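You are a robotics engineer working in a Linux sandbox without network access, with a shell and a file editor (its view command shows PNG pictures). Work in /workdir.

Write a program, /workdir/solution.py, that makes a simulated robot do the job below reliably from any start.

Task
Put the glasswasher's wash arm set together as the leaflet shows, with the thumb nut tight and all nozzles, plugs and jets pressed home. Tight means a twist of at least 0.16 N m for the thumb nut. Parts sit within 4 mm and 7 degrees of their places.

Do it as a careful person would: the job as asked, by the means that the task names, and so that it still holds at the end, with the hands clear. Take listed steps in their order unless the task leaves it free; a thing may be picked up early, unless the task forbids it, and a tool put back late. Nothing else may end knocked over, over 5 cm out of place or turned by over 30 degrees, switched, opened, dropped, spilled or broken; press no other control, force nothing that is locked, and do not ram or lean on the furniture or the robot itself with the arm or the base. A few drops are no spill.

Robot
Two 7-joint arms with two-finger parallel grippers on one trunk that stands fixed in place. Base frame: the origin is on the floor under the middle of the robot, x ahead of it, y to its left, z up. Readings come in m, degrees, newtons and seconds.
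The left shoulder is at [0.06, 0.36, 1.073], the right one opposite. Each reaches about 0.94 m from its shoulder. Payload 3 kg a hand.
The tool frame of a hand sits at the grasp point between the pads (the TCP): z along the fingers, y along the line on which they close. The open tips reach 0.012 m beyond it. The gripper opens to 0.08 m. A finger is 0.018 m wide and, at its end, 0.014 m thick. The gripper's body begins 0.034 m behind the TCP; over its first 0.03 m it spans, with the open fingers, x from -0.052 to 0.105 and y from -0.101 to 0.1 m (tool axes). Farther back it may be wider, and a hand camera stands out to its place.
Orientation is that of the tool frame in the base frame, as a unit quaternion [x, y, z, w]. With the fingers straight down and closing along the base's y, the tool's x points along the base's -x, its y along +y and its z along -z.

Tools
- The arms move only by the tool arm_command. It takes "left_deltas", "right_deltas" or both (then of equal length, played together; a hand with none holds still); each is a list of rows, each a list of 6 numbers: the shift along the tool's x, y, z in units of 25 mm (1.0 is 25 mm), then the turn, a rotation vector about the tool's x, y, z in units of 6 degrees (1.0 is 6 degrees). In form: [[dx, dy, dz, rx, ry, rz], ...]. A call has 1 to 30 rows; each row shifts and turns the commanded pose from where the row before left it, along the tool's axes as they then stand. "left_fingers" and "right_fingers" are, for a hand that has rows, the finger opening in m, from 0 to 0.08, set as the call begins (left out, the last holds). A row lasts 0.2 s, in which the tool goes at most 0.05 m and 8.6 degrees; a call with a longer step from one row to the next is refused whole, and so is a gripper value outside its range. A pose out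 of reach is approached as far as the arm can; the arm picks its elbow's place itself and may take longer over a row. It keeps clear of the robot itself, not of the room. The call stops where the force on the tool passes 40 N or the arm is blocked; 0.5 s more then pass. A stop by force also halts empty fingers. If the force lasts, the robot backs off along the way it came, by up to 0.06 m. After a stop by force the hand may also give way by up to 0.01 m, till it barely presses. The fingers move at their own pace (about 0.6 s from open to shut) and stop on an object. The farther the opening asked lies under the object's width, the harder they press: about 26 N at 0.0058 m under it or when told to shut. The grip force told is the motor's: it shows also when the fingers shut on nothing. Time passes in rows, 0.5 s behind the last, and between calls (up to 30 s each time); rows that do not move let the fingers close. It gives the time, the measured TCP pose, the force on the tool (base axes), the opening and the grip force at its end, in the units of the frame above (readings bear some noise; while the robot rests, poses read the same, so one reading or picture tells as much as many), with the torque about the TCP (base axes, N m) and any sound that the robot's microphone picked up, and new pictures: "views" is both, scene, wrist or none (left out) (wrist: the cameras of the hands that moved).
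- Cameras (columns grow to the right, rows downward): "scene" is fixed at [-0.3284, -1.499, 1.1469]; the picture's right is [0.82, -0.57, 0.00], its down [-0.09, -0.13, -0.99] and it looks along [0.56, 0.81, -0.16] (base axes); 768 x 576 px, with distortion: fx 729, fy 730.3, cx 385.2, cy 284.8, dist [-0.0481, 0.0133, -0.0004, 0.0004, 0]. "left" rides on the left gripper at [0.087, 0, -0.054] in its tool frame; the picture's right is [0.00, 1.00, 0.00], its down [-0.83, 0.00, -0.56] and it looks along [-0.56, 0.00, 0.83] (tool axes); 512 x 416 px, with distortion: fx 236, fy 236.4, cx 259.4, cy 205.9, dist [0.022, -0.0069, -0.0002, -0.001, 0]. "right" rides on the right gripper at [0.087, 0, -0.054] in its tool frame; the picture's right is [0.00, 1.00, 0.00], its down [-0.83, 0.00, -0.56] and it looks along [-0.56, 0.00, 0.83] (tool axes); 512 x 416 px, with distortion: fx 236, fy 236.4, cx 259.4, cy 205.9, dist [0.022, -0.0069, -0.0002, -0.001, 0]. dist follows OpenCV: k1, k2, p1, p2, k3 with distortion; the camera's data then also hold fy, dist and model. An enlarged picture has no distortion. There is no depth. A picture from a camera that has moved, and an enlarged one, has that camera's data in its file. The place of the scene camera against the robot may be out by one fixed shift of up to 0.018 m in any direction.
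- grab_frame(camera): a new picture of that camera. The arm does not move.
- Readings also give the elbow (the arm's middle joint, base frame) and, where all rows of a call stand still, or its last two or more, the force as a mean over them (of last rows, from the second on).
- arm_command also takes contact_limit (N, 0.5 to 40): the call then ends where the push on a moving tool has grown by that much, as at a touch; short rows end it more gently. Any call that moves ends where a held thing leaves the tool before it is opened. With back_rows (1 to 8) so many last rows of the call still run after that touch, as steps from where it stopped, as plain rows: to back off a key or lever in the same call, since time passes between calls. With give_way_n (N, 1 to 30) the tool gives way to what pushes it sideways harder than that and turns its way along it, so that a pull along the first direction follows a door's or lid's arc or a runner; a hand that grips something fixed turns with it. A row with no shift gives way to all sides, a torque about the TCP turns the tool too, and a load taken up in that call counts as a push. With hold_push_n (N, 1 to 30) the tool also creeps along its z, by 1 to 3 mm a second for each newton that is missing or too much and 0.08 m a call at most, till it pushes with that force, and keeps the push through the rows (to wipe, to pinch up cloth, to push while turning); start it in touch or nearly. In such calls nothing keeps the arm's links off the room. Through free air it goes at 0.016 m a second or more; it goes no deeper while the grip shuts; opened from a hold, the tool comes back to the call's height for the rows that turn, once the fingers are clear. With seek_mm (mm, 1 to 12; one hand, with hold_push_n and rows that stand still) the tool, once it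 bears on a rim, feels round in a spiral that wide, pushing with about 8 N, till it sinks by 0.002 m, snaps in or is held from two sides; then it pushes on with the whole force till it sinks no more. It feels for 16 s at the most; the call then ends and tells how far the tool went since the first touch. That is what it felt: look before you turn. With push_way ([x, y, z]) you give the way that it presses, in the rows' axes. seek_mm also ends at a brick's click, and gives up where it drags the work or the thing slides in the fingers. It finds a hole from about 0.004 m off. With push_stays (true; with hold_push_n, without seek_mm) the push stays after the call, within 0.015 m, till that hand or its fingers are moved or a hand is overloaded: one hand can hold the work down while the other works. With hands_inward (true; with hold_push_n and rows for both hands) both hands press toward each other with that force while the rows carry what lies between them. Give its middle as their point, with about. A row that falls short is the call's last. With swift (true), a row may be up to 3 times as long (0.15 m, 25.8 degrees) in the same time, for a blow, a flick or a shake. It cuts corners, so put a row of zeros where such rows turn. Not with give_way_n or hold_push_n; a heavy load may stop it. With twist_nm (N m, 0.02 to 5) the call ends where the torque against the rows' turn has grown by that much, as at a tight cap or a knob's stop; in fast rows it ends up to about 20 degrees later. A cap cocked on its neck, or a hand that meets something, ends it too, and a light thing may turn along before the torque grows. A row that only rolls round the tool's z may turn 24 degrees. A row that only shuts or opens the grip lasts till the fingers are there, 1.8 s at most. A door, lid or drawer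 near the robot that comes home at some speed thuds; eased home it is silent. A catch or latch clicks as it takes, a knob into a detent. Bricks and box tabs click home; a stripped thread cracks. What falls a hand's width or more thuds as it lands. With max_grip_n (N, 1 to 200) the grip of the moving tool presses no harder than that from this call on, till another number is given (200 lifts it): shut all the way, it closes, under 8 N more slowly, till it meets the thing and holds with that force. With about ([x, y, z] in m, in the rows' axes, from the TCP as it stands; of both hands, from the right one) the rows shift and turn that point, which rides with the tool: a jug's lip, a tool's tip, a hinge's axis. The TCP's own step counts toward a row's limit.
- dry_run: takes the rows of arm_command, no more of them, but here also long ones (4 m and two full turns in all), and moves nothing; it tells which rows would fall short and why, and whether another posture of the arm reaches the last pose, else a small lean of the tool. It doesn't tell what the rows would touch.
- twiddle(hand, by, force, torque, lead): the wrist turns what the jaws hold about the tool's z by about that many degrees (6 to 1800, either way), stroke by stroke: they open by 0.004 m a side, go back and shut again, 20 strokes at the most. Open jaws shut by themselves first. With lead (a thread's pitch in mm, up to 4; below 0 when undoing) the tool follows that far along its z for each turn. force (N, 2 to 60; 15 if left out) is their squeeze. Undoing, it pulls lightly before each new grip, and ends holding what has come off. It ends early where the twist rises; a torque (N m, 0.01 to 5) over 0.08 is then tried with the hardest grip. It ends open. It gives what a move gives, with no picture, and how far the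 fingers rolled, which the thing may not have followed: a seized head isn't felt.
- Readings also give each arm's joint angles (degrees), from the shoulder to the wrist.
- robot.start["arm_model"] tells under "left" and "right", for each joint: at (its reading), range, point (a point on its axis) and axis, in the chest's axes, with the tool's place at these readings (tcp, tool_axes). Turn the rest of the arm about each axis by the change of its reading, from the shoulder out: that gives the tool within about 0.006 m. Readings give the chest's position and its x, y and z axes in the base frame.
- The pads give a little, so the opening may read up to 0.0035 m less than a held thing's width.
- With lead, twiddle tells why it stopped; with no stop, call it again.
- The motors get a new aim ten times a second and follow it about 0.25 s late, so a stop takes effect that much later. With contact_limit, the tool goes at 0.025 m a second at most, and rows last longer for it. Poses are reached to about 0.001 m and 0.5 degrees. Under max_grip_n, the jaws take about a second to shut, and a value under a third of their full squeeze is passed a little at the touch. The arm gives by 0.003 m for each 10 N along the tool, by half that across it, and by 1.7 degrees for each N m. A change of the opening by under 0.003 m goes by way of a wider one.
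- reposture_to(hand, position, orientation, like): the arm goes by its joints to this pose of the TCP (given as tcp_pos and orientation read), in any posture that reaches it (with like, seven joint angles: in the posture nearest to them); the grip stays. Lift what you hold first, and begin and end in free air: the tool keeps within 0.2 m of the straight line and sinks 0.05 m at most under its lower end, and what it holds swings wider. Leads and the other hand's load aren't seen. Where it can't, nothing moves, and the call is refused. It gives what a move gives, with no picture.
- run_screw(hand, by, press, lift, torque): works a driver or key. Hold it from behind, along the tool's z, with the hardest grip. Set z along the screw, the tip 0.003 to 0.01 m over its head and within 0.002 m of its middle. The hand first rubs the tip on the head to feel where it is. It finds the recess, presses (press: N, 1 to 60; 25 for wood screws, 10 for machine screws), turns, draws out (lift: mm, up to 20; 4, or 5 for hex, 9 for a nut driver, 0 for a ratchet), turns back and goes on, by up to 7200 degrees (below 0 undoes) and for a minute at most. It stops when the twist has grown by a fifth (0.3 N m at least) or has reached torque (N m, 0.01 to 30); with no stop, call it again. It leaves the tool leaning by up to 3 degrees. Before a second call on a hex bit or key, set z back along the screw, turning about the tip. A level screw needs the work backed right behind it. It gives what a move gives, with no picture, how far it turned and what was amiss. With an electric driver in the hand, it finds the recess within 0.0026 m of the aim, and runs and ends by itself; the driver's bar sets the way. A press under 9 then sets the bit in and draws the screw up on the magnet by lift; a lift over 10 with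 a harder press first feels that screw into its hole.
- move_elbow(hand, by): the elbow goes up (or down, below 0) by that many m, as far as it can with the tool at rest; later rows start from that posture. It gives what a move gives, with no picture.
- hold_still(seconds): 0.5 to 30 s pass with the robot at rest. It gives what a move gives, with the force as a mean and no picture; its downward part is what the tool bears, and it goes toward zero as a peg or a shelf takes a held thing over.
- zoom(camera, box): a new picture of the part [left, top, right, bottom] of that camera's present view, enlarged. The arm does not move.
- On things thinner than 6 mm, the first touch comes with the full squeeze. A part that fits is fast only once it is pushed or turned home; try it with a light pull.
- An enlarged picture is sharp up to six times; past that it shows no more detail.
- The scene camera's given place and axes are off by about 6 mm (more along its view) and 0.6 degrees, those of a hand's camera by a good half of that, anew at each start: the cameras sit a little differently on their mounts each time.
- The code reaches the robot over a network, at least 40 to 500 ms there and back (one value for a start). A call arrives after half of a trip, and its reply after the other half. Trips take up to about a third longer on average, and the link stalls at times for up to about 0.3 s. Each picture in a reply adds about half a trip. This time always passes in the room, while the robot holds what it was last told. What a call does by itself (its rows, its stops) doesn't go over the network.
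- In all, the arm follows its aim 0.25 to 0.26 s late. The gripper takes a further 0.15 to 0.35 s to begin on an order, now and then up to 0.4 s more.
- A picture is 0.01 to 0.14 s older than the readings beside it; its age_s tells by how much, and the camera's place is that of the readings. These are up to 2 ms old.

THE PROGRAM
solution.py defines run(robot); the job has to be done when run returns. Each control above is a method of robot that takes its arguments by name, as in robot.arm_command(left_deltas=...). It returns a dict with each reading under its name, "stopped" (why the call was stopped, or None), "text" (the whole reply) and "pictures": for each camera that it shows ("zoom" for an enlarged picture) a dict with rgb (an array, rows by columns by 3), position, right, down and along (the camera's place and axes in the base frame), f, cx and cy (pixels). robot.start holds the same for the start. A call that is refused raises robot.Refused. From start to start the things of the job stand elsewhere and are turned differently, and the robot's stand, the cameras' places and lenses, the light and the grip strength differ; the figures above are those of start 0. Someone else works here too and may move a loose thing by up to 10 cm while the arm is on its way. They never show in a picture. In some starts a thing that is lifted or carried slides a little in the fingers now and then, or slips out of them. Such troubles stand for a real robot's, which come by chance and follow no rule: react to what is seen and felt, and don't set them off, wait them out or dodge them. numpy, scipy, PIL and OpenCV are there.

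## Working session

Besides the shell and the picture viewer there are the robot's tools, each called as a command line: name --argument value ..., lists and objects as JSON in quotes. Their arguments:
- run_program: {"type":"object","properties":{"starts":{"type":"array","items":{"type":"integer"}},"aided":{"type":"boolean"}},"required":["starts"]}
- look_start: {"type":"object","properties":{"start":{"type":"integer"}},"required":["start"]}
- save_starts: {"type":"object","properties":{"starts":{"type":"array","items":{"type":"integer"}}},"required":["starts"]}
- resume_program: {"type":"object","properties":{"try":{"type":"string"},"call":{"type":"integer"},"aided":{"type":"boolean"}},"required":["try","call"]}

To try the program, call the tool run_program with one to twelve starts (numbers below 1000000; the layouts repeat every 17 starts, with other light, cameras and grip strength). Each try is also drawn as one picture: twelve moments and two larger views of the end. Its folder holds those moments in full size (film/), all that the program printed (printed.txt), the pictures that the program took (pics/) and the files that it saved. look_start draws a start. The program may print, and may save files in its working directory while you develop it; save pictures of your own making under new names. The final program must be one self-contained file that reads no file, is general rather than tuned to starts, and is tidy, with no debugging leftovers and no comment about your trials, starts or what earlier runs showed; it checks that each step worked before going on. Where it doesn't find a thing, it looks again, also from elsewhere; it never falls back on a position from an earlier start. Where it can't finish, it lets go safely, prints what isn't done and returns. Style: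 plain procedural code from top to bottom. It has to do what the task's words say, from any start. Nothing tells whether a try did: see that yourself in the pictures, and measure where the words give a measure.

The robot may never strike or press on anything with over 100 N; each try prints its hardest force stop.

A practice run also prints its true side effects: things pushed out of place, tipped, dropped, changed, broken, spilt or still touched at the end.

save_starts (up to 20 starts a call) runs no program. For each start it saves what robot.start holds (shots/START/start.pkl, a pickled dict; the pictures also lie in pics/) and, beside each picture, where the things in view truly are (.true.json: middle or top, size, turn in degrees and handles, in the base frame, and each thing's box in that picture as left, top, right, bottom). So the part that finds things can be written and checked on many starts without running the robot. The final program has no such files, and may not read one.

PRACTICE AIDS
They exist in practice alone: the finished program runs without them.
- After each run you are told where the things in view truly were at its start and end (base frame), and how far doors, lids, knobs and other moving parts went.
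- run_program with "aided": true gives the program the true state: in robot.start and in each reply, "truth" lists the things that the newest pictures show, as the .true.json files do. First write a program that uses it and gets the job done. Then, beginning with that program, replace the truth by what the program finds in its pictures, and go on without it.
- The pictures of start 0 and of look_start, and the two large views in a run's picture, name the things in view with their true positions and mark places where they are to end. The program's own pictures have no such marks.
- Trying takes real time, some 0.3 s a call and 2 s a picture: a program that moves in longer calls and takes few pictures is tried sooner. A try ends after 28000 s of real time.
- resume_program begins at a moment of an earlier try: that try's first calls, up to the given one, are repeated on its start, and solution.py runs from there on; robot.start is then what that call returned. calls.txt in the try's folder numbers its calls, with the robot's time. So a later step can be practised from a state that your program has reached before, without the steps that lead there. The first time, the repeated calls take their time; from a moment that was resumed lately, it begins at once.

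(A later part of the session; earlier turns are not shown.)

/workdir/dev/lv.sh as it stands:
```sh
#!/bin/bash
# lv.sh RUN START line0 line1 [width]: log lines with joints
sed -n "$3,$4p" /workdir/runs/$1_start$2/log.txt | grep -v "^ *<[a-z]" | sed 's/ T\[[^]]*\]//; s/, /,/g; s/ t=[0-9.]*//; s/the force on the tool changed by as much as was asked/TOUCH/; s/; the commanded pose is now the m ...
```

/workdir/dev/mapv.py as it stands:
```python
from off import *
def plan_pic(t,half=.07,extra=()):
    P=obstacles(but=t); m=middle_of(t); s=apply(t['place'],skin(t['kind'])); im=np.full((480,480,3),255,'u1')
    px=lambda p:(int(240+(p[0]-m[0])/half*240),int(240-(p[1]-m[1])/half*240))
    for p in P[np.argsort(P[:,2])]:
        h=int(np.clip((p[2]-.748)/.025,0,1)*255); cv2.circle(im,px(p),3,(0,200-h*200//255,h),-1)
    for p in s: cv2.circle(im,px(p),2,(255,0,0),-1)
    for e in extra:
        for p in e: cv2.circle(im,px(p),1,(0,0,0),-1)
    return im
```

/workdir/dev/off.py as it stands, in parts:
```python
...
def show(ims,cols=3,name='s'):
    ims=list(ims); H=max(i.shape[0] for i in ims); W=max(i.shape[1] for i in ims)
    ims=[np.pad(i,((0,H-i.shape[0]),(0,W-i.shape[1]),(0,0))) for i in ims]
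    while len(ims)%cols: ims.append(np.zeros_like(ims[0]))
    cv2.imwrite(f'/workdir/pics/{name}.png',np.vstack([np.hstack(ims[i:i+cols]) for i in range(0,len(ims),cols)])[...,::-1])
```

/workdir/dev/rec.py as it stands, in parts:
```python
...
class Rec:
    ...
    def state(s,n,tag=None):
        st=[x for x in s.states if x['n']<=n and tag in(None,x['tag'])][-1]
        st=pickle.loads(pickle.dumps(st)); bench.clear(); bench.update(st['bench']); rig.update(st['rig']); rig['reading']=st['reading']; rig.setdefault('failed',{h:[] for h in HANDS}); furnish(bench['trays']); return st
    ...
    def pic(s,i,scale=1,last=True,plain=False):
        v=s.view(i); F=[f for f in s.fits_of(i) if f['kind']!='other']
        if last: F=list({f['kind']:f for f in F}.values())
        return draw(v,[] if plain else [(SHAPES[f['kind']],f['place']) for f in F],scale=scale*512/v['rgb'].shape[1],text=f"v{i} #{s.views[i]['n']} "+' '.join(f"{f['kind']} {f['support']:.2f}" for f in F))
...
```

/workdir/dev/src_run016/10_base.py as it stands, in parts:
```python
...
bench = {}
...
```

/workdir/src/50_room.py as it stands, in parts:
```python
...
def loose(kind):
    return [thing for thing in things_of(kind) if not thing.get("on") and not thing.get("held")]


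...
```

```bash
cd /workdir && dev/lv.sh 017 38 424 448 200 | cut -c1-170; dev/lv.sh 017 38 523 545 200 | cut -c1-170;  dev/lv.sh 017 38 843 875 200 | cut -c1-170; cd dev; python3 tr.py 017 38 "wash nozzle" 240 620 | cut -c1-200 | head -5; cat tr.py
```

```text
> take right <nozzle [830.1,-335.6,740.3]> P[829.8,-336.8,767.9]z[0.105,0.393,-0.914]y-105.0
#263  n=18 fingers=0.0239 | r p[830.8,-340.2,820.5] F[0.7,1.6,-0.2] w23.4 q[-18,60,22,70,6,49,-85] 
> examine <nozzle [830.1,-335.6,740.3]> (v67)
fit examine_turned nozzle v[67] s=0.43 d[0.1,0.8,-0.0] r[-0.0,-0.0,0.0] err[-2.2,-4.4,0.8]
fit examine_turned nozzle v[67] s=0.50 d[-0.3,-0.1,0.0] r[0.0,-0.0,0.0] err[-1.2,-1.0,0.8]
fit examine_turned nozzle v[67] s=0.33 d[0.6,1.1,0.0] r[-0.0,-0.0,4.5] err[-0.3,3.8,-4.3]
fit examine_turned nozzle v[67] s=0.37 d[-0.5,0.3,-0.0] r[-0.0,0.0,2.2] err[1.7,6.1,-4.3]
fit examine_turned nozzle v[67] s=0.41 d[-0.3,-0.1,-0.0] r[0.0,0.0,-2.0] err[0.6,6.5,-4.3]
fit examine_turned nozzle v[67] s=0.76 d[0.6,2.0,0.7] r[-2.4,0.4,0.0] err[-1.4,-1.9,1.5]
< examine True 0.8s
< best_spin ((6.7939,right,P[830.6,-338.5,768.7]z[-0.007,0.368,-0.93]y-90.2),0) 4.5s
> take right <nozzle [830.4,-338.5,741.0]> P[830.6,-338.5,768.7]z[-0.007,0.368,-0.93]y-90.2
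#265  n=3 fingers=0.0238 | r p[831.2,-340.7,821.1] F[0.0,-0.3,-0.4] w23.4 q[-16,64,23,61,2,60,-96] 
> examine <nozzle [830.4,-338.5,741.0]> (v68)
fit examine_turned nozzle v[68] s=0.43 d[0.1,0.5,-0.0] r[-0.0,-0.0,-0.0] err[-1.1,-5.2,0.8]
fit examine_turned nozzle v[68] s=0.45 d[-0.1,-0.4,-0.0] r[0.0,-0.0,-0.0] err[-1.0,-1.7,0.8]
fit examine_turned nozzle v[68] s=0.40 d[0.6,0.7,-0.0] r[0.0,-0.0,5.0] err[-1.5,2.8,-4.3]
fit examine_turned nozzle v[68] s=0.45 d[-0.2,-1.6,-0.0] r[-0.0,-0.0,-0.6] err[-0.8,0.4,-4.3]
fit examine_turned nozzle v[68] s=0.40 d[0.4,0.3,0.0] r[-0.0,0.0,-0.5] err[-0.3,6.4,-4.3]
fit examine_turned nozzle v[68] s=0.74 d[0.1,2.1,0.5] r[-2.8,-0.2,-0.0] err[-1.0,-2.6,1.3]
< examine True 0.9s
< best_spin ((inf,None,None),0) 4.2s
< best_spin ((inf,None,None),0) 4.0s
> drag <nozzle [830.9,-339.2,740.8]>
!! TROUBLE drag the nozzle cannot be gripped where it is
> take right <nozzle [831.2,-335.2,740.3]> P[831.2,-336.4,767.9]z[0.0,0.407,-0.914]y-90.0
#322  n=17 fingers=0.0238 | r p[830.0,-337.4,821.4] F[-0.2,1.5,-1.0] w23.4 q[-32,76,55,60,-32,64,-84] 
> examine <nozzle [831.2,-335.2,740.3]> (v81)
fit examine_turned nozzle v[81] s=0.49 d[2.0,1.6,0.0] r[-0.0,-0.0,-0.0] err[1.0,-4.8,0.8]
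fit examine_turned nozzle v[81] s=0.51 d[-0.1,-0.6,-0.0] r[0.0,-0.0,0.0] err[-0.8,-2.4,0.8]
fit examine_turned nozzle v[81] s=0.50 d[0.0,1.4,0.0] r[0.0,-0.0,-1.7] err[-0.2,2.9,-4.3]
fit examine_turned nozzle v[81] s=0.41 d[-0.4,-1.2,-0.0] r[-0.0,0.0,-1.3] err[-0.5,0.4,-4.3]
fit examine_turned nozzle v[81] s=0.41 d[0.7,0.3,0.0] r[0.0,-0.0,-1.3] err[0.2,6.0,-4.3]
fit examine_turned nozzle v[81] s=0.74 d[-1.7,1.2,0.2] r[-3.1,-0.3,0.0] err[-0.8,-2.9,1.0]
< examine True 0.6s
< best_spin ((15.4472,right,P[831.4,-339.3,768.2]z[-0.101,0.344,-0.934]y-75.2),0) 2.7s
< best_spin ((14.8938,right,P[831.4,-339.3,768.2]z[-0.101,0.344,-0.934]y-75.2),0) 2.3s
> take right <nozzle [831.2,-339.6,740.5]> P[831.4,-339.3,768.2]z[-0.101,0.344,-0.934]y-75.2
#324  n=3 fingers=0.0239 | r p[830.7,-340.7,821.0] F[-0.1,-0.4,0.1] w23.4 q[-25,79,54,46,-34,76,-99] 
> examine <nozzle [831.2,-339.6,740.5]> (v82)
fit examine_turned nozzle v[82] s=0.39 d[0.2,0.5,-0.0] r[-0.0,-0.0,0.0] err[0.1,-5.1,0.8]
fit examine_turned nozzle v[82] s=0.41 d[-0.3,1.7,0.0] r[0.0,-0.0,-0.0] err[-1.2,0.5,0.8]
fit examine_turned nozzle v[82] s=0.46 d[-1.0,1.0,0.0] r[0.0,0.0,-2.2] err[-2.1,3.1,-4.3]
fit examine_turned nozzle v[82] s=0.40 d[0.7,1.3,0.0] r[-0.0,0.0,1.4] err[-1.4,3.1,-4.3]
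fit examine_turned nozzle v[82] s=0.41 d[-0.1,0.0,0.0] r[-0.0,-0.0,-0.1] err[-2.9,5.7,-4.3]
fit examine_turned nozzle v[82] s=0.49 d[-0.1,-0.1,-0.3] r[6.0,2.1,-0.1] err[-2.1,2.9,-3.1]
< examine False 0.6s
< best_spin ((0.6971,right,P[532.0,-430.4,770.9]z[-0.054,-0.201,-0.978]y-105.0),0) 0.3s
> add_part nozzle 6
> measure_hub
#485  n=11 | l p[328.7,470.9,1070.8] F[-0.6,-0.9,0.0] w0.0 q[-10,-50,-12,160,-9,69,-14] 
#486  n=13 | r p[607.7,-47.2,908.3] F[0.9,0.2,0.3] w22.8 q[6,28,25,108,-16,48,76] 
#488  n=23 | r p[607.9,-44.9,909.8] F[-0.3,-0.7,0.0] w22.8 q[-17,39,54,106,-39,54,-80] 
fit measure_hub hub v[120,121] s=0.57 d[0.1,0.2,0.0] r[-0.0,-0.0,-0.0] err[-0.6,-1.8,0.3]
< best_spin ((13.1388,right,P[830.3,-336.7,767.9]z[0.105,0.393,-0.914]y-105.0),0) 3.4s
< best_spin ((11.3352,right,P[830.3,-336.7,767.9]z[0.105,0.393,-0.914]y-105.0),0) 2.3s
> take right <nozzle [830.6,-335.6,740.3]> P[830.3,-336.7,767.9]z[0.105,0.393,-0.914]y-105.0
#490  n=17 fingers=0.0239 | r p[831.1,-337.4,823.7] F[-0.3,0.2,-0.3] w23.8 q[-32,67,45,70,-22,50,-72] 
> examine <nozzle [830.6,-335.6,740.3]> (v122)
fit examine_turned nozzle v[122] s=0.84 d[0.9,3.6,0.0] r[-0.0,0.0,-0.0] err[-1.2,-1.4,0.8]
fit examine_turned nozzle v[122] s=0.42 d[-0.4,-0.6,0.0] r[-0.0,0.0,-0.0] err[-1.2,-1.3,0.8]
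fit examine_turned nozzle v[122] s=0.44 d[0.4,-1.7,-0.0] r[-0.0,-0.0,-5.9] err[1.7,0.1,-4.3]
fit examine_turned nozzle v[122] s=0.46 d[0.7,-0.7,-0.0] r[-0.0,-0.0,5.5] err[3.7,4.7,-4.3]
fit examine_turned nozzle v[122] s=0.42 d[2.2,-0.9,-0.0] r[-0.0,0.0,-1.1] err[2.2,1.3,-4.3]
fit examine_turned nozzle v[122] s=0.90 d[0.1,0.6,-0.6] r[-0.5,0.3,-0.0] err[-1.0,-0.7,0.2]
< examine True 0.7s
#492  n=2 | r p[830.1,-338.6,798.2] F[0.8,-0.2,0.8] w23.8 q[-31,70,44,69,-22,49,-73] 
#493  n=2 | r p[830.2,-338.8,791.8] F[0.6,-0.1,-0.5] w23.8 q[-30,70,44,69,-22,48,-73] 
#494  n=5 cl=5 | r p[830.7,-337.8,767.2] F[0.3,-1.3,0.5] w23.8 q[-29,73,43,67,-23,47,-74] 
#495  n=1 fingers=0.0 | r p[830.8,-337.8,767.2] F[0.1,-0.9,0.8] w13.4 q[-29,73,43,67,-23,47,-74] 
fit take nozzle v[123] s=0.81 d[0.1,0.4,0.1] r[-0.2,0.3,-0.0] err[-0.7,-0.7,-0.1]
#497  n=4 | r p[830.4,-338.8,802.6] F[0.0,-0.3,-0.1] w13.4 q[-31,69,44,70,-22,49,-73] 
< best_spin ((3.3289,<wash arm [607.4,-44.8,782.3]>,P[582.0,49.9,788.3]z[-0.0,-0.0,1.0]y-134.9),0) 0.1s
> insert right <wash arm [607.4,-44.8,782.3]> P[582.0,49.9,788.3]z[-0.0,-0.0,1.0]y-134.9
#498  n=27 | r p[581.6,51.1,861.1] F[-0.3,0.7,0.1] w13.6 q[87,55,-54,95,23,55,91] 
fit look_with_load nozzle v[124] s=0.68 d[-0.1,-0.0,-0.1] r[-0.0,-0.0,0.0] err[0.2,0.3,1.0]
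fit look_with_load nozzle v[124] s=0.76 d[-0.2,0.3,-0.4] r[1.4,0.5,0.1] err[0.1,0.3,0.8]
fit follow_arm wash arm v[124] s=0.80 d[0.1,2.1,0.0] r[-0.1,-0.0,-0.2] err[-0.5,0.4,0.2]
#500  n=2 | r p[582.7,53.6,841.1] F[-0.2,-0.1,1.0] w13.6 q[86,57,-52,94,23,54,92] 
#501  n=2 | r p[581.9,54.1,832.6] F[0.0,-0.2,-0.1] w13.6 q[86,58,-52,93,24,54,93] 
#502  n=2 | r p[581.6,54.3,828.3] F[-0.4,0.3,-0.7] w13.6 q[85,58,-51,93,24,53,93] 
v61#241 [([.416,-.192,.752],0),([.372,-.53,.752],0),([.832,-.336,.752],0),([.596,-.004,.801],2),([.533,-.431,.756],0),([.574,-.584,.752],0)]; v62#246 [([.416,-.192,.753],0),([.372,-.53,.752],0),([.832
from rec import *
# tr.py RUN START name from to : truth changes
R=Rec(sys.argv[1],sys.argv[2]); last=None
for i,v in R.views.items():
    if int(sys.argv[4])<=v['n']<=int(sys.argv[5]) and v['truth']:
        t=[(x['centre'],x['tilt']) for x in v['truth'] if sys.argv[3] in x['name'] and (len(sys.argv)<7 or x['centre'][2]>float(sys.argv[6]))]
        if t!=last: print(f"v{i}#{v['n']}",str(t).replace('0.','.').replace(' ',''),end='; ')
        last=t
print()
```

```bash
cd /workdir/dev && cat > a.py <<'E'
from mapv import *
from rec import *
R=Rec('017',38); R.state(262,'best_spin')
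t=min(loose('nozzle'),key=lambda t:-t['place'][0,3])
ims=[plan_pic(t,0.16)[32:448]]+[R.pic(i) for i in (67,82,122)]
show(ims,2)
print(bench['station'],bench['trays'])
E
python3 a.py
```

```text
[[ 1.     0.001  0.     0.554]
 [-0.001  1.     0.    -0.1  ]
 [ 0.     0.     1.     0.74 ]
 [ 0.     0.     0.     1.   ]] {'left': array([[ 1.   , -0.   ,  0.   ,  0.554],
       [ 0.   ,  1.   ,  0.   ,  0.205],
       [-0.   , -0.   ,  1.   ,  0.74 ],
       [ 0.   ,  0.   ,  0.   ,  1.   ]]), 'right': array([[ 1.   , -0.001,  0.   ,  0.553],
       [ 0.001,  1.   ,  0.   , -0.405],
       [-0.   , -0.   ,  1.   ,  0.74 ],
       [ 0.   ,  0.   ,  0.   ,  1.   ]])}
```

View /workdir/pics/s.png

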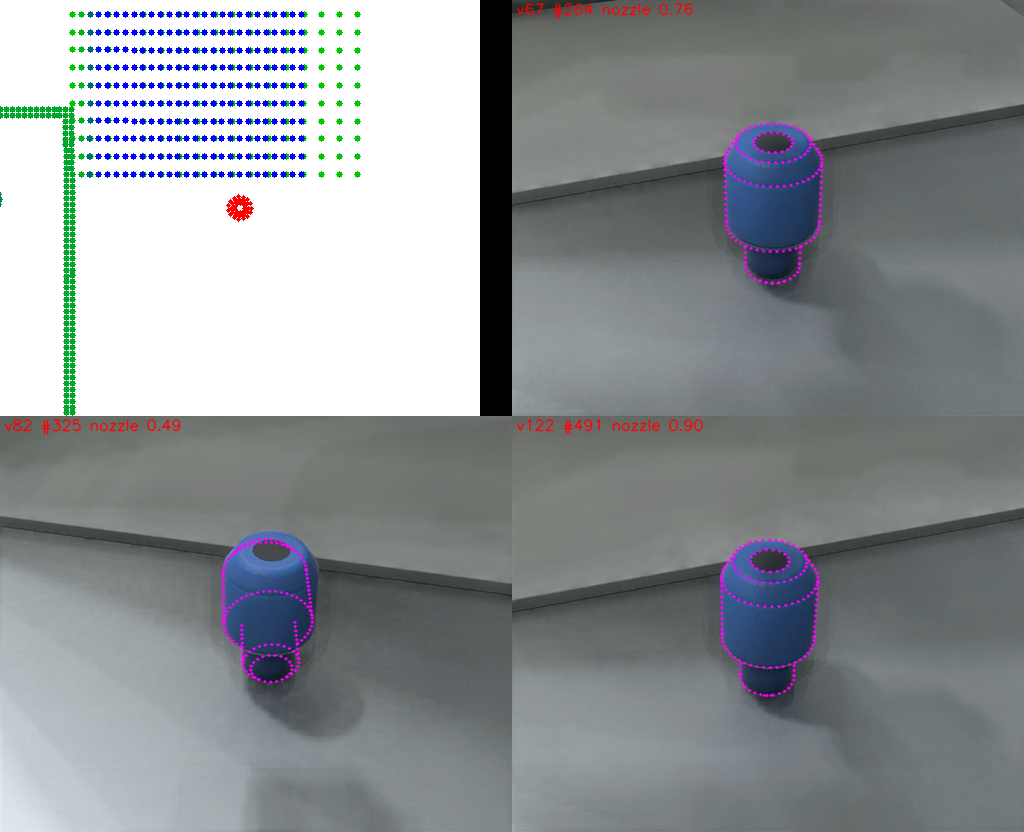

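```bash
cd /workdir && grep -n "> insert\|> press_home\|> add_part" runs/017_start39/log.txt | tail -22 | sed 's/ \+/ /g' | cut -c1-140; dev/lv.sh 017 39 1030 1093 200 | cut -c1-170
```

```text
858: > insert left <wash arm [484.1, -103.2, 782.3]> P[573.2, -62.2, 788.3]z[-0.0, 0.0, 1.0]y-140.3
894:> add_part plug 1
914: > insert right <wash arm [484.1, -103.2, 782.3]> P[602.3, -48.9, 788.3]z[-0.0, 0.0, 1.0]y-50.3
972:> add_part plug 2
991: > insert right <wash arm [484.1, -103.2, 782.3]> P[364.6, -154.3, 788.3]z[-0.0, 0.0, 1.0]y-51.9
1024:> add_part jet 1
1043: > insert right <rinse arm [484.1, -103.2, 798.3]> P[460.8, -50.1, 803.3]z[-0.0, 0.0, 1.0]y-51.3
1074: > press_home <jet [461.3, -49.9, 803.3]>
1125:> add_part jet 1
1131: > press_home <jet [460.6, -50.4, 803.3]>
1179:> add_part jet 1
1185: > press_home <jet [460.4, -50.7, 803.3]>
1236:> add_part jet 1
1242: > press_home <jet [460.5, -50.5, 803.3]>
1260:> add_part jet 2
1292: > insert right <rinse arm [484.0, -103.5, 798.3]> P[527.7, -141.7, 803.3]z[-0.0, 0.0, 1.0]y-11.1
1323:> add_part jet 3
1342: > insert right <rinse arm [484.0, -103.5, 798.3]> P[402.1, -33.2, 803.3]z[-0.0, 0.0, 1.0]y34.4
1401: > press_home <jet [400.7, -34.9, 803.3]>
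1417:> add_part jet 4
1459: > insert right <rinse arm [484.0, -103.5, 798.3]> P[566.8, -173.0, 803.3]z[-0.0, 0.0, 1.0]y125.0
1496: > press_home <jet [566.8, -172.9, 803.3]>
fit examine_turned jet v[142] s=0.61 d[1.0,-0.5,0.0] r[0.0,0.0,0.0] err?
fit examine_turned jet v[142] s=0.42 d[1.9,-0.5,-0.0] r[-0.0,-0.0,2.9] err?
fit examine_turned jet v[142] s=0.45 d[-1.2,0.3,0.0] r[-0.0,-0.0,-0.6] err?
fit examine_turned jet v[142] s=0.31 d[-0.8,0.7,0.0] r[0.0,0.0,1.3] err?
fit examine_turned jet v[142] s=0.78 d[0.2,-0.1,-0.4] r[-0.4,-1.1,0.0] err?
< examine True 1.1s
#582  n=2 | r p[371.3,-104.6,796.2] F[0.2,-0.6,-0.1] w21.1 q[19,17,26,149,-86,42,-26] 
#583  n=2 | r p[371.2,-104.6,791.1] F[-0.5,0.4,-0.1] w21.1 q[19,18,26,148,-87,42,-26] 
#584  n=5 cl=5 | r p[371.5,-103.6,767.3] F[-0.2,0.5,0.0] w21.1 q[20,23,25,146,-91,44,-22] 
#585  n=1 fingers=0.0 | r p[371.5,-103.6,767.5] F[-0.1,-0.7,1.0] w10.4 q[20,23,25,146,-91,44,-22] 
fit take jet v[143] s=0.72 d[0.2,-0.1,0.0] r[-0.6,-1.4,0.0] err?
#587  n=4 | r p[371.0,-103.8,802.0] F[1.4,-0.2,0.7] w10.4 q[19,16,27,149,-84,42,-28] 
< best_spin ((0.4776,<rinse arm [484.1,-103.2,798.3]>,P[460.8,-50.1,803.3]z[-0.0,0.0,1.0]y-51.3),0) 0.2s
> insert right <rinse arm [484.1,-103.2,798.3]> P[460.8,-50.1,803.3]z[-0.0,0.0,1.0]y-51.3
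#588  n=8 | r p[459.9,-48.2,874.2] F[-0.4,-0.1,-0.2] w10.4 q[20,24,28,119,-40,69,-26] 
fit look_with_load jet v[144] s=0.76 d[0.1,-0.1,-0.0] r[0.1,0.0,0.0] err?
fit follow_arm rinse arm v[144] s=0.96 d[0.3,0.2,-0.0] r[-0.3,-0.0,-0.7] err[-0.6,1.0,0.3]
#590  n=2 | r p[461.9,-47.4,855.4] F[0.3,0.4,0.2] w10.4 q[21,27,27,118,-41,69,-25] 
#591  n=2 | r p[461.7,-47.1,847.0] F[-0.6,-0.3,-0.6] w10.4 q[21,28,26,118,-42,68,-24] 
#592  n=2 | r p[461.4,-47.4,843.1] F[-0.8,-0.3,-0.6] w10.4 q[21,29,26,118,-42,68,-24] 
> peg_over_hole right <rinse arm [484.1,-103.2,798.3]> P[484.4,-103.0,798.3]z[-0.0,0.005,1.0]y-67.0 [-0.058,-0.0,0.014]
fit look_with_load jet v[145] s=0.67 d[0.2,-0.0,-0.0] r[0.0,0.0,-0.0] err?
fit peg_over_hole rinse arm v[145] s=0.94 d[0.2,-0.1,0.0] r[0.5,0.3,0.4] err[-0.4,0.9,0.3]
< peg_over_hole (P[484.6,-103.1,798.3]z[0.004,-0.004,1.0]y-66.6,[-0.0011,0.0014,0.0032]) 0.3s
> dip_in right P[461.6,-49.9,803.6]z[-0.0,0.0,1.0]y-51.6 [-0.3964,0.9181,0.0] 1
#594  n=4 | r p[460.3,-45.1,841.8] F[0.2,-0.5,-0.8] w10.4 q[26,32,24,113,-46,77,-19] 
#595  n=22 cl=3 | r p[459.4,-44.7,835.5] F[-1.9,1.1,0.1] w10.4 q[27,33,24,113,-46,76,-19] row 15: TOUCH; the commanded pose now lies on the row's line,as far along as the
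#596  n=9 hold_push_n=4 | r p[459.7,-44.3,833.0] F[-1.3,0.8,1.9] w10.4 q[27,33,24,113,-46,76,-19] 
> went_in right <rinse arm [484.1,-103.2,798.3]> P[484.6,-103.1,798.3]z[-0.021,0.048,0.999]y-66.6 [-0.058,-0.0,0.014]
> peg_over_hole right <rinse arm [484.1,-103.2,798.3]> P[484.6,-103.1,798.3]z[-0.021,0.048,0.999]y-66.6 [-0.058,-0.0,0.014]
fit look_with_load jet v[146] s=0.62 d[0.0,-0.1,-0.0] r[0.1,0.0,0.0] err?
fit peg_over_hole rinse arm v[146] s=1.00 d[-0.0,-0.0,-0.0] r[0.0,-0.1,-1.3] err[0.4,1.3,0.3]
< peg_over_hole (P[484.6,-103.1,798.3]z[-0.021,0.048,0.999]y-67.9,[0.0006,-0.0001,-0.0031]) 0.4s
> press_in right
#598  n=9 hold_push_n=12 | r p[460.8,-44.4,825.9] F[-1.0,-2.0,10.6] w10.6 q[27,34,24,113,-47,76,-18]  heard: snap
#599  n=9 hold_push_n=2 | r p[460.3,-44.8,826.4] F[0.1,-0.5,2.2] w10.6 q[27,34,24,113,-46,76,-18] 
< press_in True 0.0s
< went_in True 0.4s
#600  n=2 fingers=0.0196 | r p[460.1,-44.6,826.5] F[-0.4,0.6,0.9] w19.7 q[27,34,24,113,-46,76,-18] 
#601  n=6 | r p[459.5,-44.8,876.2] F[0.1,0.3,0.2] w19.7 q[26,28,25,114,-44,79,-22] 
> peg_height right <jet [462.3,-49.5,803.3]>
fit follow_arm rinse arm v[147] s=0.94 d[0.1,0.1,0.0] r[-0.0,0.0,1.1] err[0.3,1.9,0.3]
fit peg_height jet v[147] s=0.75 d[0.0,0.0,1.1] r[-0.0,-0.0,0.0] err?
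< peg_height 0.0031 0.5s
> press_home <jet [461.3,-49.9,803.3]>
< best_spin ((0.0,P[461.3,-49.9,841.8]z[0.0,0.0,-1.0]y90.0,left),0) 0.1s
#603  n=15 | r p[328.7,-469.9,1069.8] F[-0.1,0.1,0.5] w19.7 q[-16,-50,-6,161,-5,68,-18] 
#604  n=16 fingers=0.0 | l p[458.0,-50.4,885.1] F[-0.9,-0.2,-0.1] w0.3 q[-80,-34,124,120,39,46,-70] 
fit follow_arm rinse arm v[148] s=0.88 d[0.1,-2.1,0.0] r[0.2,-0.2,0.4] err[0.3,-0.3,0.3]
#606  n=2 | l p[458.4,-50.4,854.7] F[-0.1,0.0,-0.2] w0.3 q[-83,-37,128,120,43,44,-72] 
#607  n=2 | l p[459.7,-50.1,849.3] F[-0.1,-0.5,0.0] w0.3 q[-84,-37,129,120,44,44,-72] 
#608  n=11 cl=3 | l p[460.6,-49.4,836.5] F[0.6,1.4,0.9] w0.3 q[-85,-39,130,119,45,43,-73] row 9: TOUCH; the commanded pose now lies on the row's line,as far along as the 
> press_in left
#609  n=9 hold_push_n=12 | l p[460.8,-49.9,835.0] F[-2.2,4.9,11.2] w0.3 q[-85,-39,130,119,45,43,-73] 
#610  n=9 hold_push_n=17 | l p[461.0,-49.9,834.7] F[-3.4,6.5,17.6] w0.3 q[-85,-39,130,119,45,43,-73] 
#611  n=9 hold_push_n=2 | l p[460.5,-49.9,835.5] F[-0.7,0.8,2.9] w0.3 q[-85,-39,130,119,45,43,-73] 
< press_in False 0.0s
#612  n=5 | l p[460.9,-50.4,882.3] F[0.2,0.0,0.5] w0.3 q[-80,-34,124,120,40,46,-71] 
> peg_height left <jet [461.0,-50.0,803.3]>
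fit follow_arm rinse arm v[149] s=0.91 d[-0.7,-0.4,0.1] r[0.1,-0.2,0.5] err[-0.6,1.3,0.4]
fit peg_height jet v[149] s=0.57 d[0.9,-0.1,1.6] r[-0.0,0.0,0.0] err?
< peg_height 0.0036 0.4s
!! TROUBLE press_home a jet is not pressed home
> withdraw
```

```bash
cd /workdir/dev && grep -h "< peg_height" ../runs/017_start*/log.txt | awk '{printf "%.1f ", $3*1000}'; echo; python3 rec.py 017 39 147,149,146 3 1.2; dev=1; ./lv.sh 017 39 1480 1530 | cut -c1-170
```

```text
2.6 0.3 -0.0 -0.0 0.2 -0.3 -0.5 -0.2 -1.1 -1.1 0.5 -0.9 -0.7 0.5 -0.1 2.1 0.9 -0.3 -0.2 -0.1 -0.3 -0.4 0.0 -0.1 -0.6 0.8 0.5 2.4 0.9 -0.1 2.5 0.3 0.5 1.9 -0.5 0.2 3.1 3.6 3.5 3.4 0.9 1.3 3.3 0.3 1.7 1.2 2.0 0.5 1.8 1.7 1.1 -2.8 2.4 0.6 2.6 -0.0 4.6 0.9 -0.0 2.6 0.7 1.0 -0.4 -0.3 -0.6 0.5 0.4 -0.2 0.6 -0.2 -0.6 -0.3 5.2 0.5 -0.9 0.6 -0.0 1.8 -0.1 0.1 2.1 1.0 -0.3 -0.2 1.2 -0.3 -0.1 0.6 -0.6 2.9 0.2 0.9 -0.3 -0.3 0.1 4.1 0.7 0.7 -0.8 0.5 0.2 0.5 2.3 0.5 0.0 -0.0 -0.5 -0.1 -0.0 -2.5 -0.4 0.0 0.2 0.1 -0.1 1.6 
> press_in right
#838  n=9 hold_push_n=12 | r p[573.0,-180.7,817.8] F[0.0,-0.5,10.8] w10.9 q[-17,47,22,102,37,78,38] 
#839  n=9 hold_push_n=17 | r p[574.1,-180.7,815.4] F[-1.3,0.5,17.0] w11.0 q[-17,47,22,102,37,78,38] 
#840  n=9 hold_push_n=2 | r p[573.1,-181.1,819.1] F[1.2,-1.4,2.0] w11.0 q[-17,47,22,102,37,78,38] 
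< press_in False 0.0s
> peg_over_hole right <rinse arm [484.0,-103.5,798.3]> P[484.3,-104.1,798.3]z[0.041,-0.035,0.999]y-40.6 [0.108,0.0,0.014]
fit look_with_load jet v[201] s=0.37 d[-0.0,-0.0,0.0] r[-0.0,-0.0,0.0] err[-3.8,3.9,-3.2]
fit peg_over_hole rinse arm v[201] s=0.88 d[0.2,-0.1,-0.0] r[0.1,0.1,-0.1] err[0.8,0.5,-0.8]
< peg_over_hole (P[484.5,-104.2,798.2]z[0.044,-0.037,0.998]y-40.8,[-0.0003,0.001,-0.0098]) 0.3s
< went_in True 0.7s
#842  n=2 fingers=0.02 | r p[572.1,-180.6,818.9] F[-0.1,-0.3,3.0] w20.4 q[-17,46,22,102,37,78,38] 
#843  n=6 | r p[572.4,-180.8,868.4] F[-0.2,0.2,1.0] w20.4 q[-18,40,23,104,38,81,40] 
> peg_height right <jet [565.8,-174.1,803.3]>
fit follow_arm rinse arm v[202] s=0.77 d[-0.1,0.0,0.0] r[0.5,0.7,0.8] err[0.0,1.4,0.3]
fit peg_height jet v[202] s=0.26 d[0.0,0.0,-0.3] r[-0.0,0.0,-0.0] err[-5.1,2.0,-3.1]
< peg_height 0.0017 0.6s
> press_home <jet [566.8,-172.9,803.3]>
< best_spin ((0.0006,P[566.8,-172.9,841.8]z[0.0,0.0,-1.0]y-120.0,right),0) 0.1s
#845  n=18 fingers=0.0 | r p[566.1,-172.9,886.8] F[-0.1,-0.6,0.1] w0.0 q[-12,17,31,130,-15,36,-29] 
fit follow_arm rinse arm v[203] s=0.92 d[0.2,-0.2,-0.0] r[0.3,0.1,1.0] err[0.2,1.2,0.3]
#847  n=2 | r p[566.2,-171.5,855.3] F[-0.2,1.0,0.0] w0.0 q[-12,22,31,129,-20,33,-27] 
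#848  n=2 | r p[568.0,-171.3,849.3] F[0.2,-0.9,-0.3] w0.0 q[-11,23,30,128,-20,33,-26] 
#849  n=11 cl=3 | r p[568.4,-171.1,831.1] F[0.4,-0.2,1.4] w0.0 q[-9,26,28,128,-24,31,-24] row 11: TOUCH; the commanded pose now lies on the row's line,as far along as the
> press_in right
#850  n=9 hold_push_n=12 | r p[569.2,-170.3,827.7] F[0.1,-0.4,11.9] w0.0 q[-8,26,27,128,-24,30,-24] 
#851  n=9 hold_push_n=17 | r p[569.7,-170.2,826.4] F[-0.6,-0.8,16.9] w0.0 q[-8,26,27,128,-24,30,-23] 
#852  n=9 hold_push_n=2 | r p[568.4,-170.8,829.9] F[-0.1,-0.7,2.6] w0.0 q[-9,26,28,128,-24,31,-24] 
< press_in False 0.0s
#853  n=6 | r p[566.8,-171.6,881.0] F[-0.8,0.1,0.2] w0.0 q[-13,19,32,129,-16,36,-30] 
> peg_height right <jet [568.0,-171.5,803.3]>
fit follow_arm rinse arm v[204] s=0.92 d[0.2,-0.3,-0.0] r[0.5,0.3,0.1] err[0.3,0.2,0.3]
fit peg_height jet v[204] s=0.39 d[-0.3,0.2,-0.8] r[-0.0,-0.0,-0.0] err[-3.9,3.5,-3.0]
< peg_height 0.0012 0.3s
> withdraw
#855  n=6 cl=12 | r p[568.0,-172.3,931.1] F[0.4,0.0,0.1] w0.0 q[-15,12,35,128,-10,42,-34] 
#856  n=12 | r p[331.5,-471.0,1067.9] F[1.0,-0.2,0.0] w0.0 q[-35,-49,12,160,10,69,-31] 
calls 856 views 204 cpu 245.0862 wall 3647.1096 rss 305 {'hold_still': [1.0,1.0],'arm_command': [559.0,2563.0],'grab_frame': [4.0,9.0],'zoom': [286.0,519.0],'twiddle': [3
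```

View /workdir/pics/s.png

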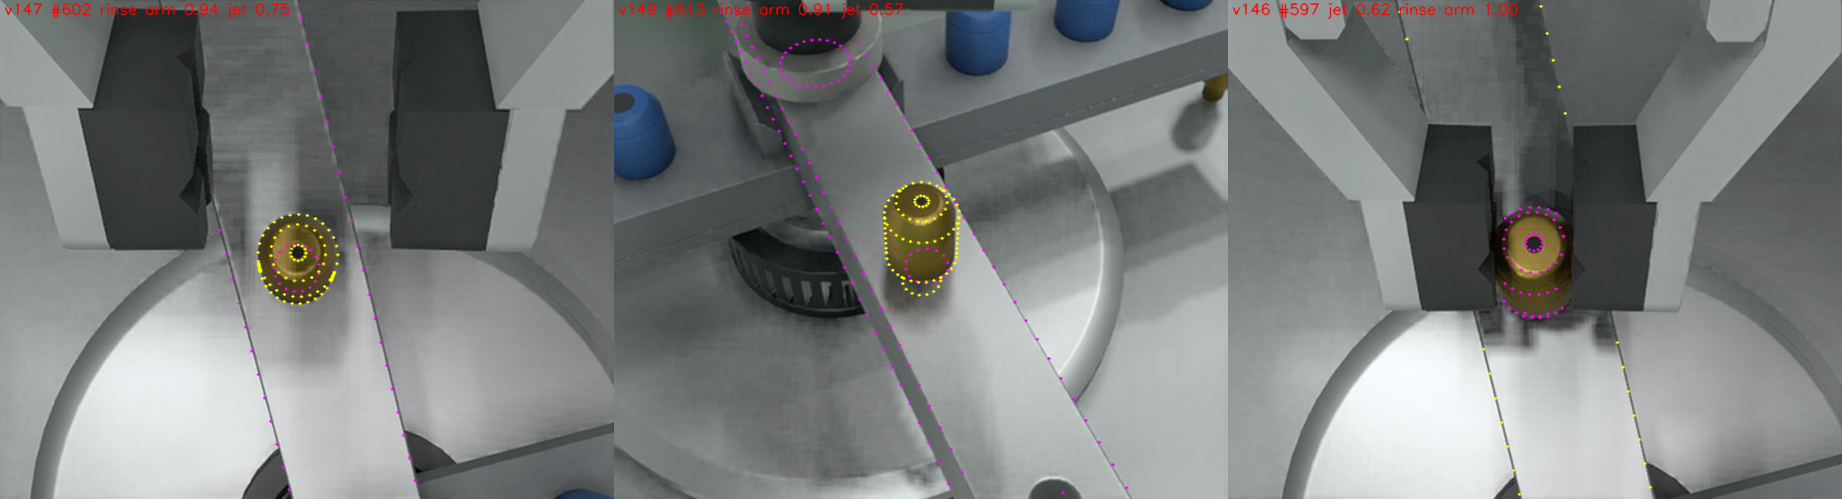

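```bash
cd /workdir/dev && python3 rec.py 017 39 197-204 4 0.9; ./lv.sh 017 39 1440 1480 | cut -c1-170 | grep -v "^> peg_over\|^fit examine"; python3 tr.py 017 39 jet 810 860 0.78
```

```text
< examine False 0.9s
< best_spin ((2.3475,right,P[694.7,-177.2,756.3]z[0.409,-0.198,-0.891]y154.2),0) 0.2s
> take right <jet [713.9,-186.5,746.4]> P[694.7,-177.2,756.3]z[0.409,-0.198,-0.891]y154.2
#819  n=2 fingers=0.0211 | r p[694.9,-179.1,809.1] F[-1.0,-0.3,0.4] w21.1 q[32,38,-17,112,-37,14,81] 
> examine <jet [713.9,-186.5,746.4]> (v196)
< examine True 1.1s
#821  n=2 | r p[691.7,-178.4,784.1] F[-0.7,1.2,-0.5] w21.1 q[34,42,-19,111,-36,14,86] 
#822  n=2 | r p[692.0,-178.5,779.5] F[0.1,-0.2,0.0] w21.1 q[34,43,-19,111,-36,14,86] 
#823  n=5 cl=5 | r p[691.3,-177.7,755.3] F[0.4,0.3,-0.7] w21.1 q[35,46,-20,109,-36,12,87] 
#824  n=1 fingers=0.0 | r p[691.3,-177.7,755.2] F[0.3,0.5,-1.0] w10.9 q[35,46,-20,109,-36,12,87] 
fit take jet v[197] s=0.36 d[0.1,-0.2,0.1] r[0.3,0.5,0.8] err[1.2,-1.2,-5.5]
#826  n=4 | r p[691.0,-177.9,791.0] F[-0.4,0.4,-0.1] w10.9 q[34,41,-19,111,-35,15,85] 
< best_spin ((0.7553,<rinse arm [484.0,-103.5,798.3]>,P[566.8,-173.0,803.3]z[-0.0,0.0,1.0]y125.0),0) 0.1s
> insert right <rinse arm [484.0,-103.5,798.3]> P[566.8,-173.0,803.3]z[-0.0,0.0,1.0]y125.0
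#827  n=14 | r p[571.6,-179.9,869.7] F[-0.5,0.1,-1.1] w10.9 q[-18,39,24,106,37,79,40] 
fit look_with_load jet v[198] s=0.29 d[0.0,-0.1,-0.0] r[0.1,0.0,-0.0] err[-2.9,3.8,-2.8]
fit follow_arm rinse arm v[198] s=0.85 d[-0.3,-0.1,0.0] r[0.0,-0.1,-0.8] err[-1.3,1.3,0.3]
#829  n=2 | r p[570.5,-181.5,850.6] F[0.0,-0.1,0.0] w10.9 q[-17,41,23,106,37,77,39] 
#830  n=2 | r p[570.1,-181.3,842.6] F[-0.6,0.9,-0.5] w10.9 q[-17,42,23,106,37,76,38] 
#831  n=2 | r p[570.5,-181.0,838.5] F[-1.5,0.0,-0.1] w10.9 q[-17,42,23,106,37,76,38] 
fit look_with_load jet v[199] s=0.37 d[0.1,-0.1,-0.0] r[0.1,0.1,-0.0] err[-3.0,3.7,-1.9]
fit peg_over_hole rinse arm v[199] s=0.80 d[0.3,-0.3,-0.0] r[0.1,0.1,0.3] err[-0.9,1.0,0.3]
< peg_over_hole (P[484.1,-103.9,798.3]z[-0.0,-0.001,1.0]y-40.5,[-0.0007,-0.001,0.0033]) 0.4s
> dip_in right P[566.2,-174.1,803.2]z[-0.0,0.0,1.0]y124.5 [0.7605,-0.6493,0.0] 1
#833  n=5 | r p[571.9,-180.8,836.3] F[0.3,0.0,-0.3] w10.9 q[-18,48,23,100,38,84,40] 
#834  n=20 cl=3 | r p[571.4,-180.2,828.4] F[0.7,0.6,-0.6] w10.9 q[-17,45,23,104,37,77,38] 
#835  n=8 cl=3 | r p[572.2,-181.0,821.5] F[-0.4,-0.3,1.4] w10.9 q[-17,46,22,102,37,78,38] row 8: TOUCH; the commanded pose now lies on the row's line,as far along as the 
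#836  n=9 hold_push_n=4 | r p[572.2,-181.1,820.5] F[0.4,-0.1,3.9] w10.9 q[-17,46,22,102,37,78,38] 
> went_in right <rinse arm [484.0,-103.5,798.3]> P[484.1,-103.9,798.3]z[0.04,-0.034,0.999]y-40.5 [0.108,0.0,0.014]
fit look_with_load jet v[200] s=0.40 d[-0.0,-0.0,-0.0] r[-0.0,-0.0,-0.0] err[-3.3,3.7,-1.7]
fit peg_over_hole rinse arm v[200] s=0.83 d[0.3,-0.2,-0.0] r[0.1,0.1,-0.2] err[0.6,0.6,-0.8]
< peg_over_hole (P[484.3,-104.1,798.3]z[0.041,-0.035,0.999]y-40.6,[-0.0005,0.0004,-0.0086]) 0.4s
> press_in right
v193#814 []; v198#828 [([.569,-.177,.861],90)]; v199#832 [([.568,-.178,.829],91)]; v200#837 [([.57,-.178,.811],88)]; v201#841 [([.571,-.178,.811],85)]; v202#844 [([.572,-.175,.818],90)]; 
```

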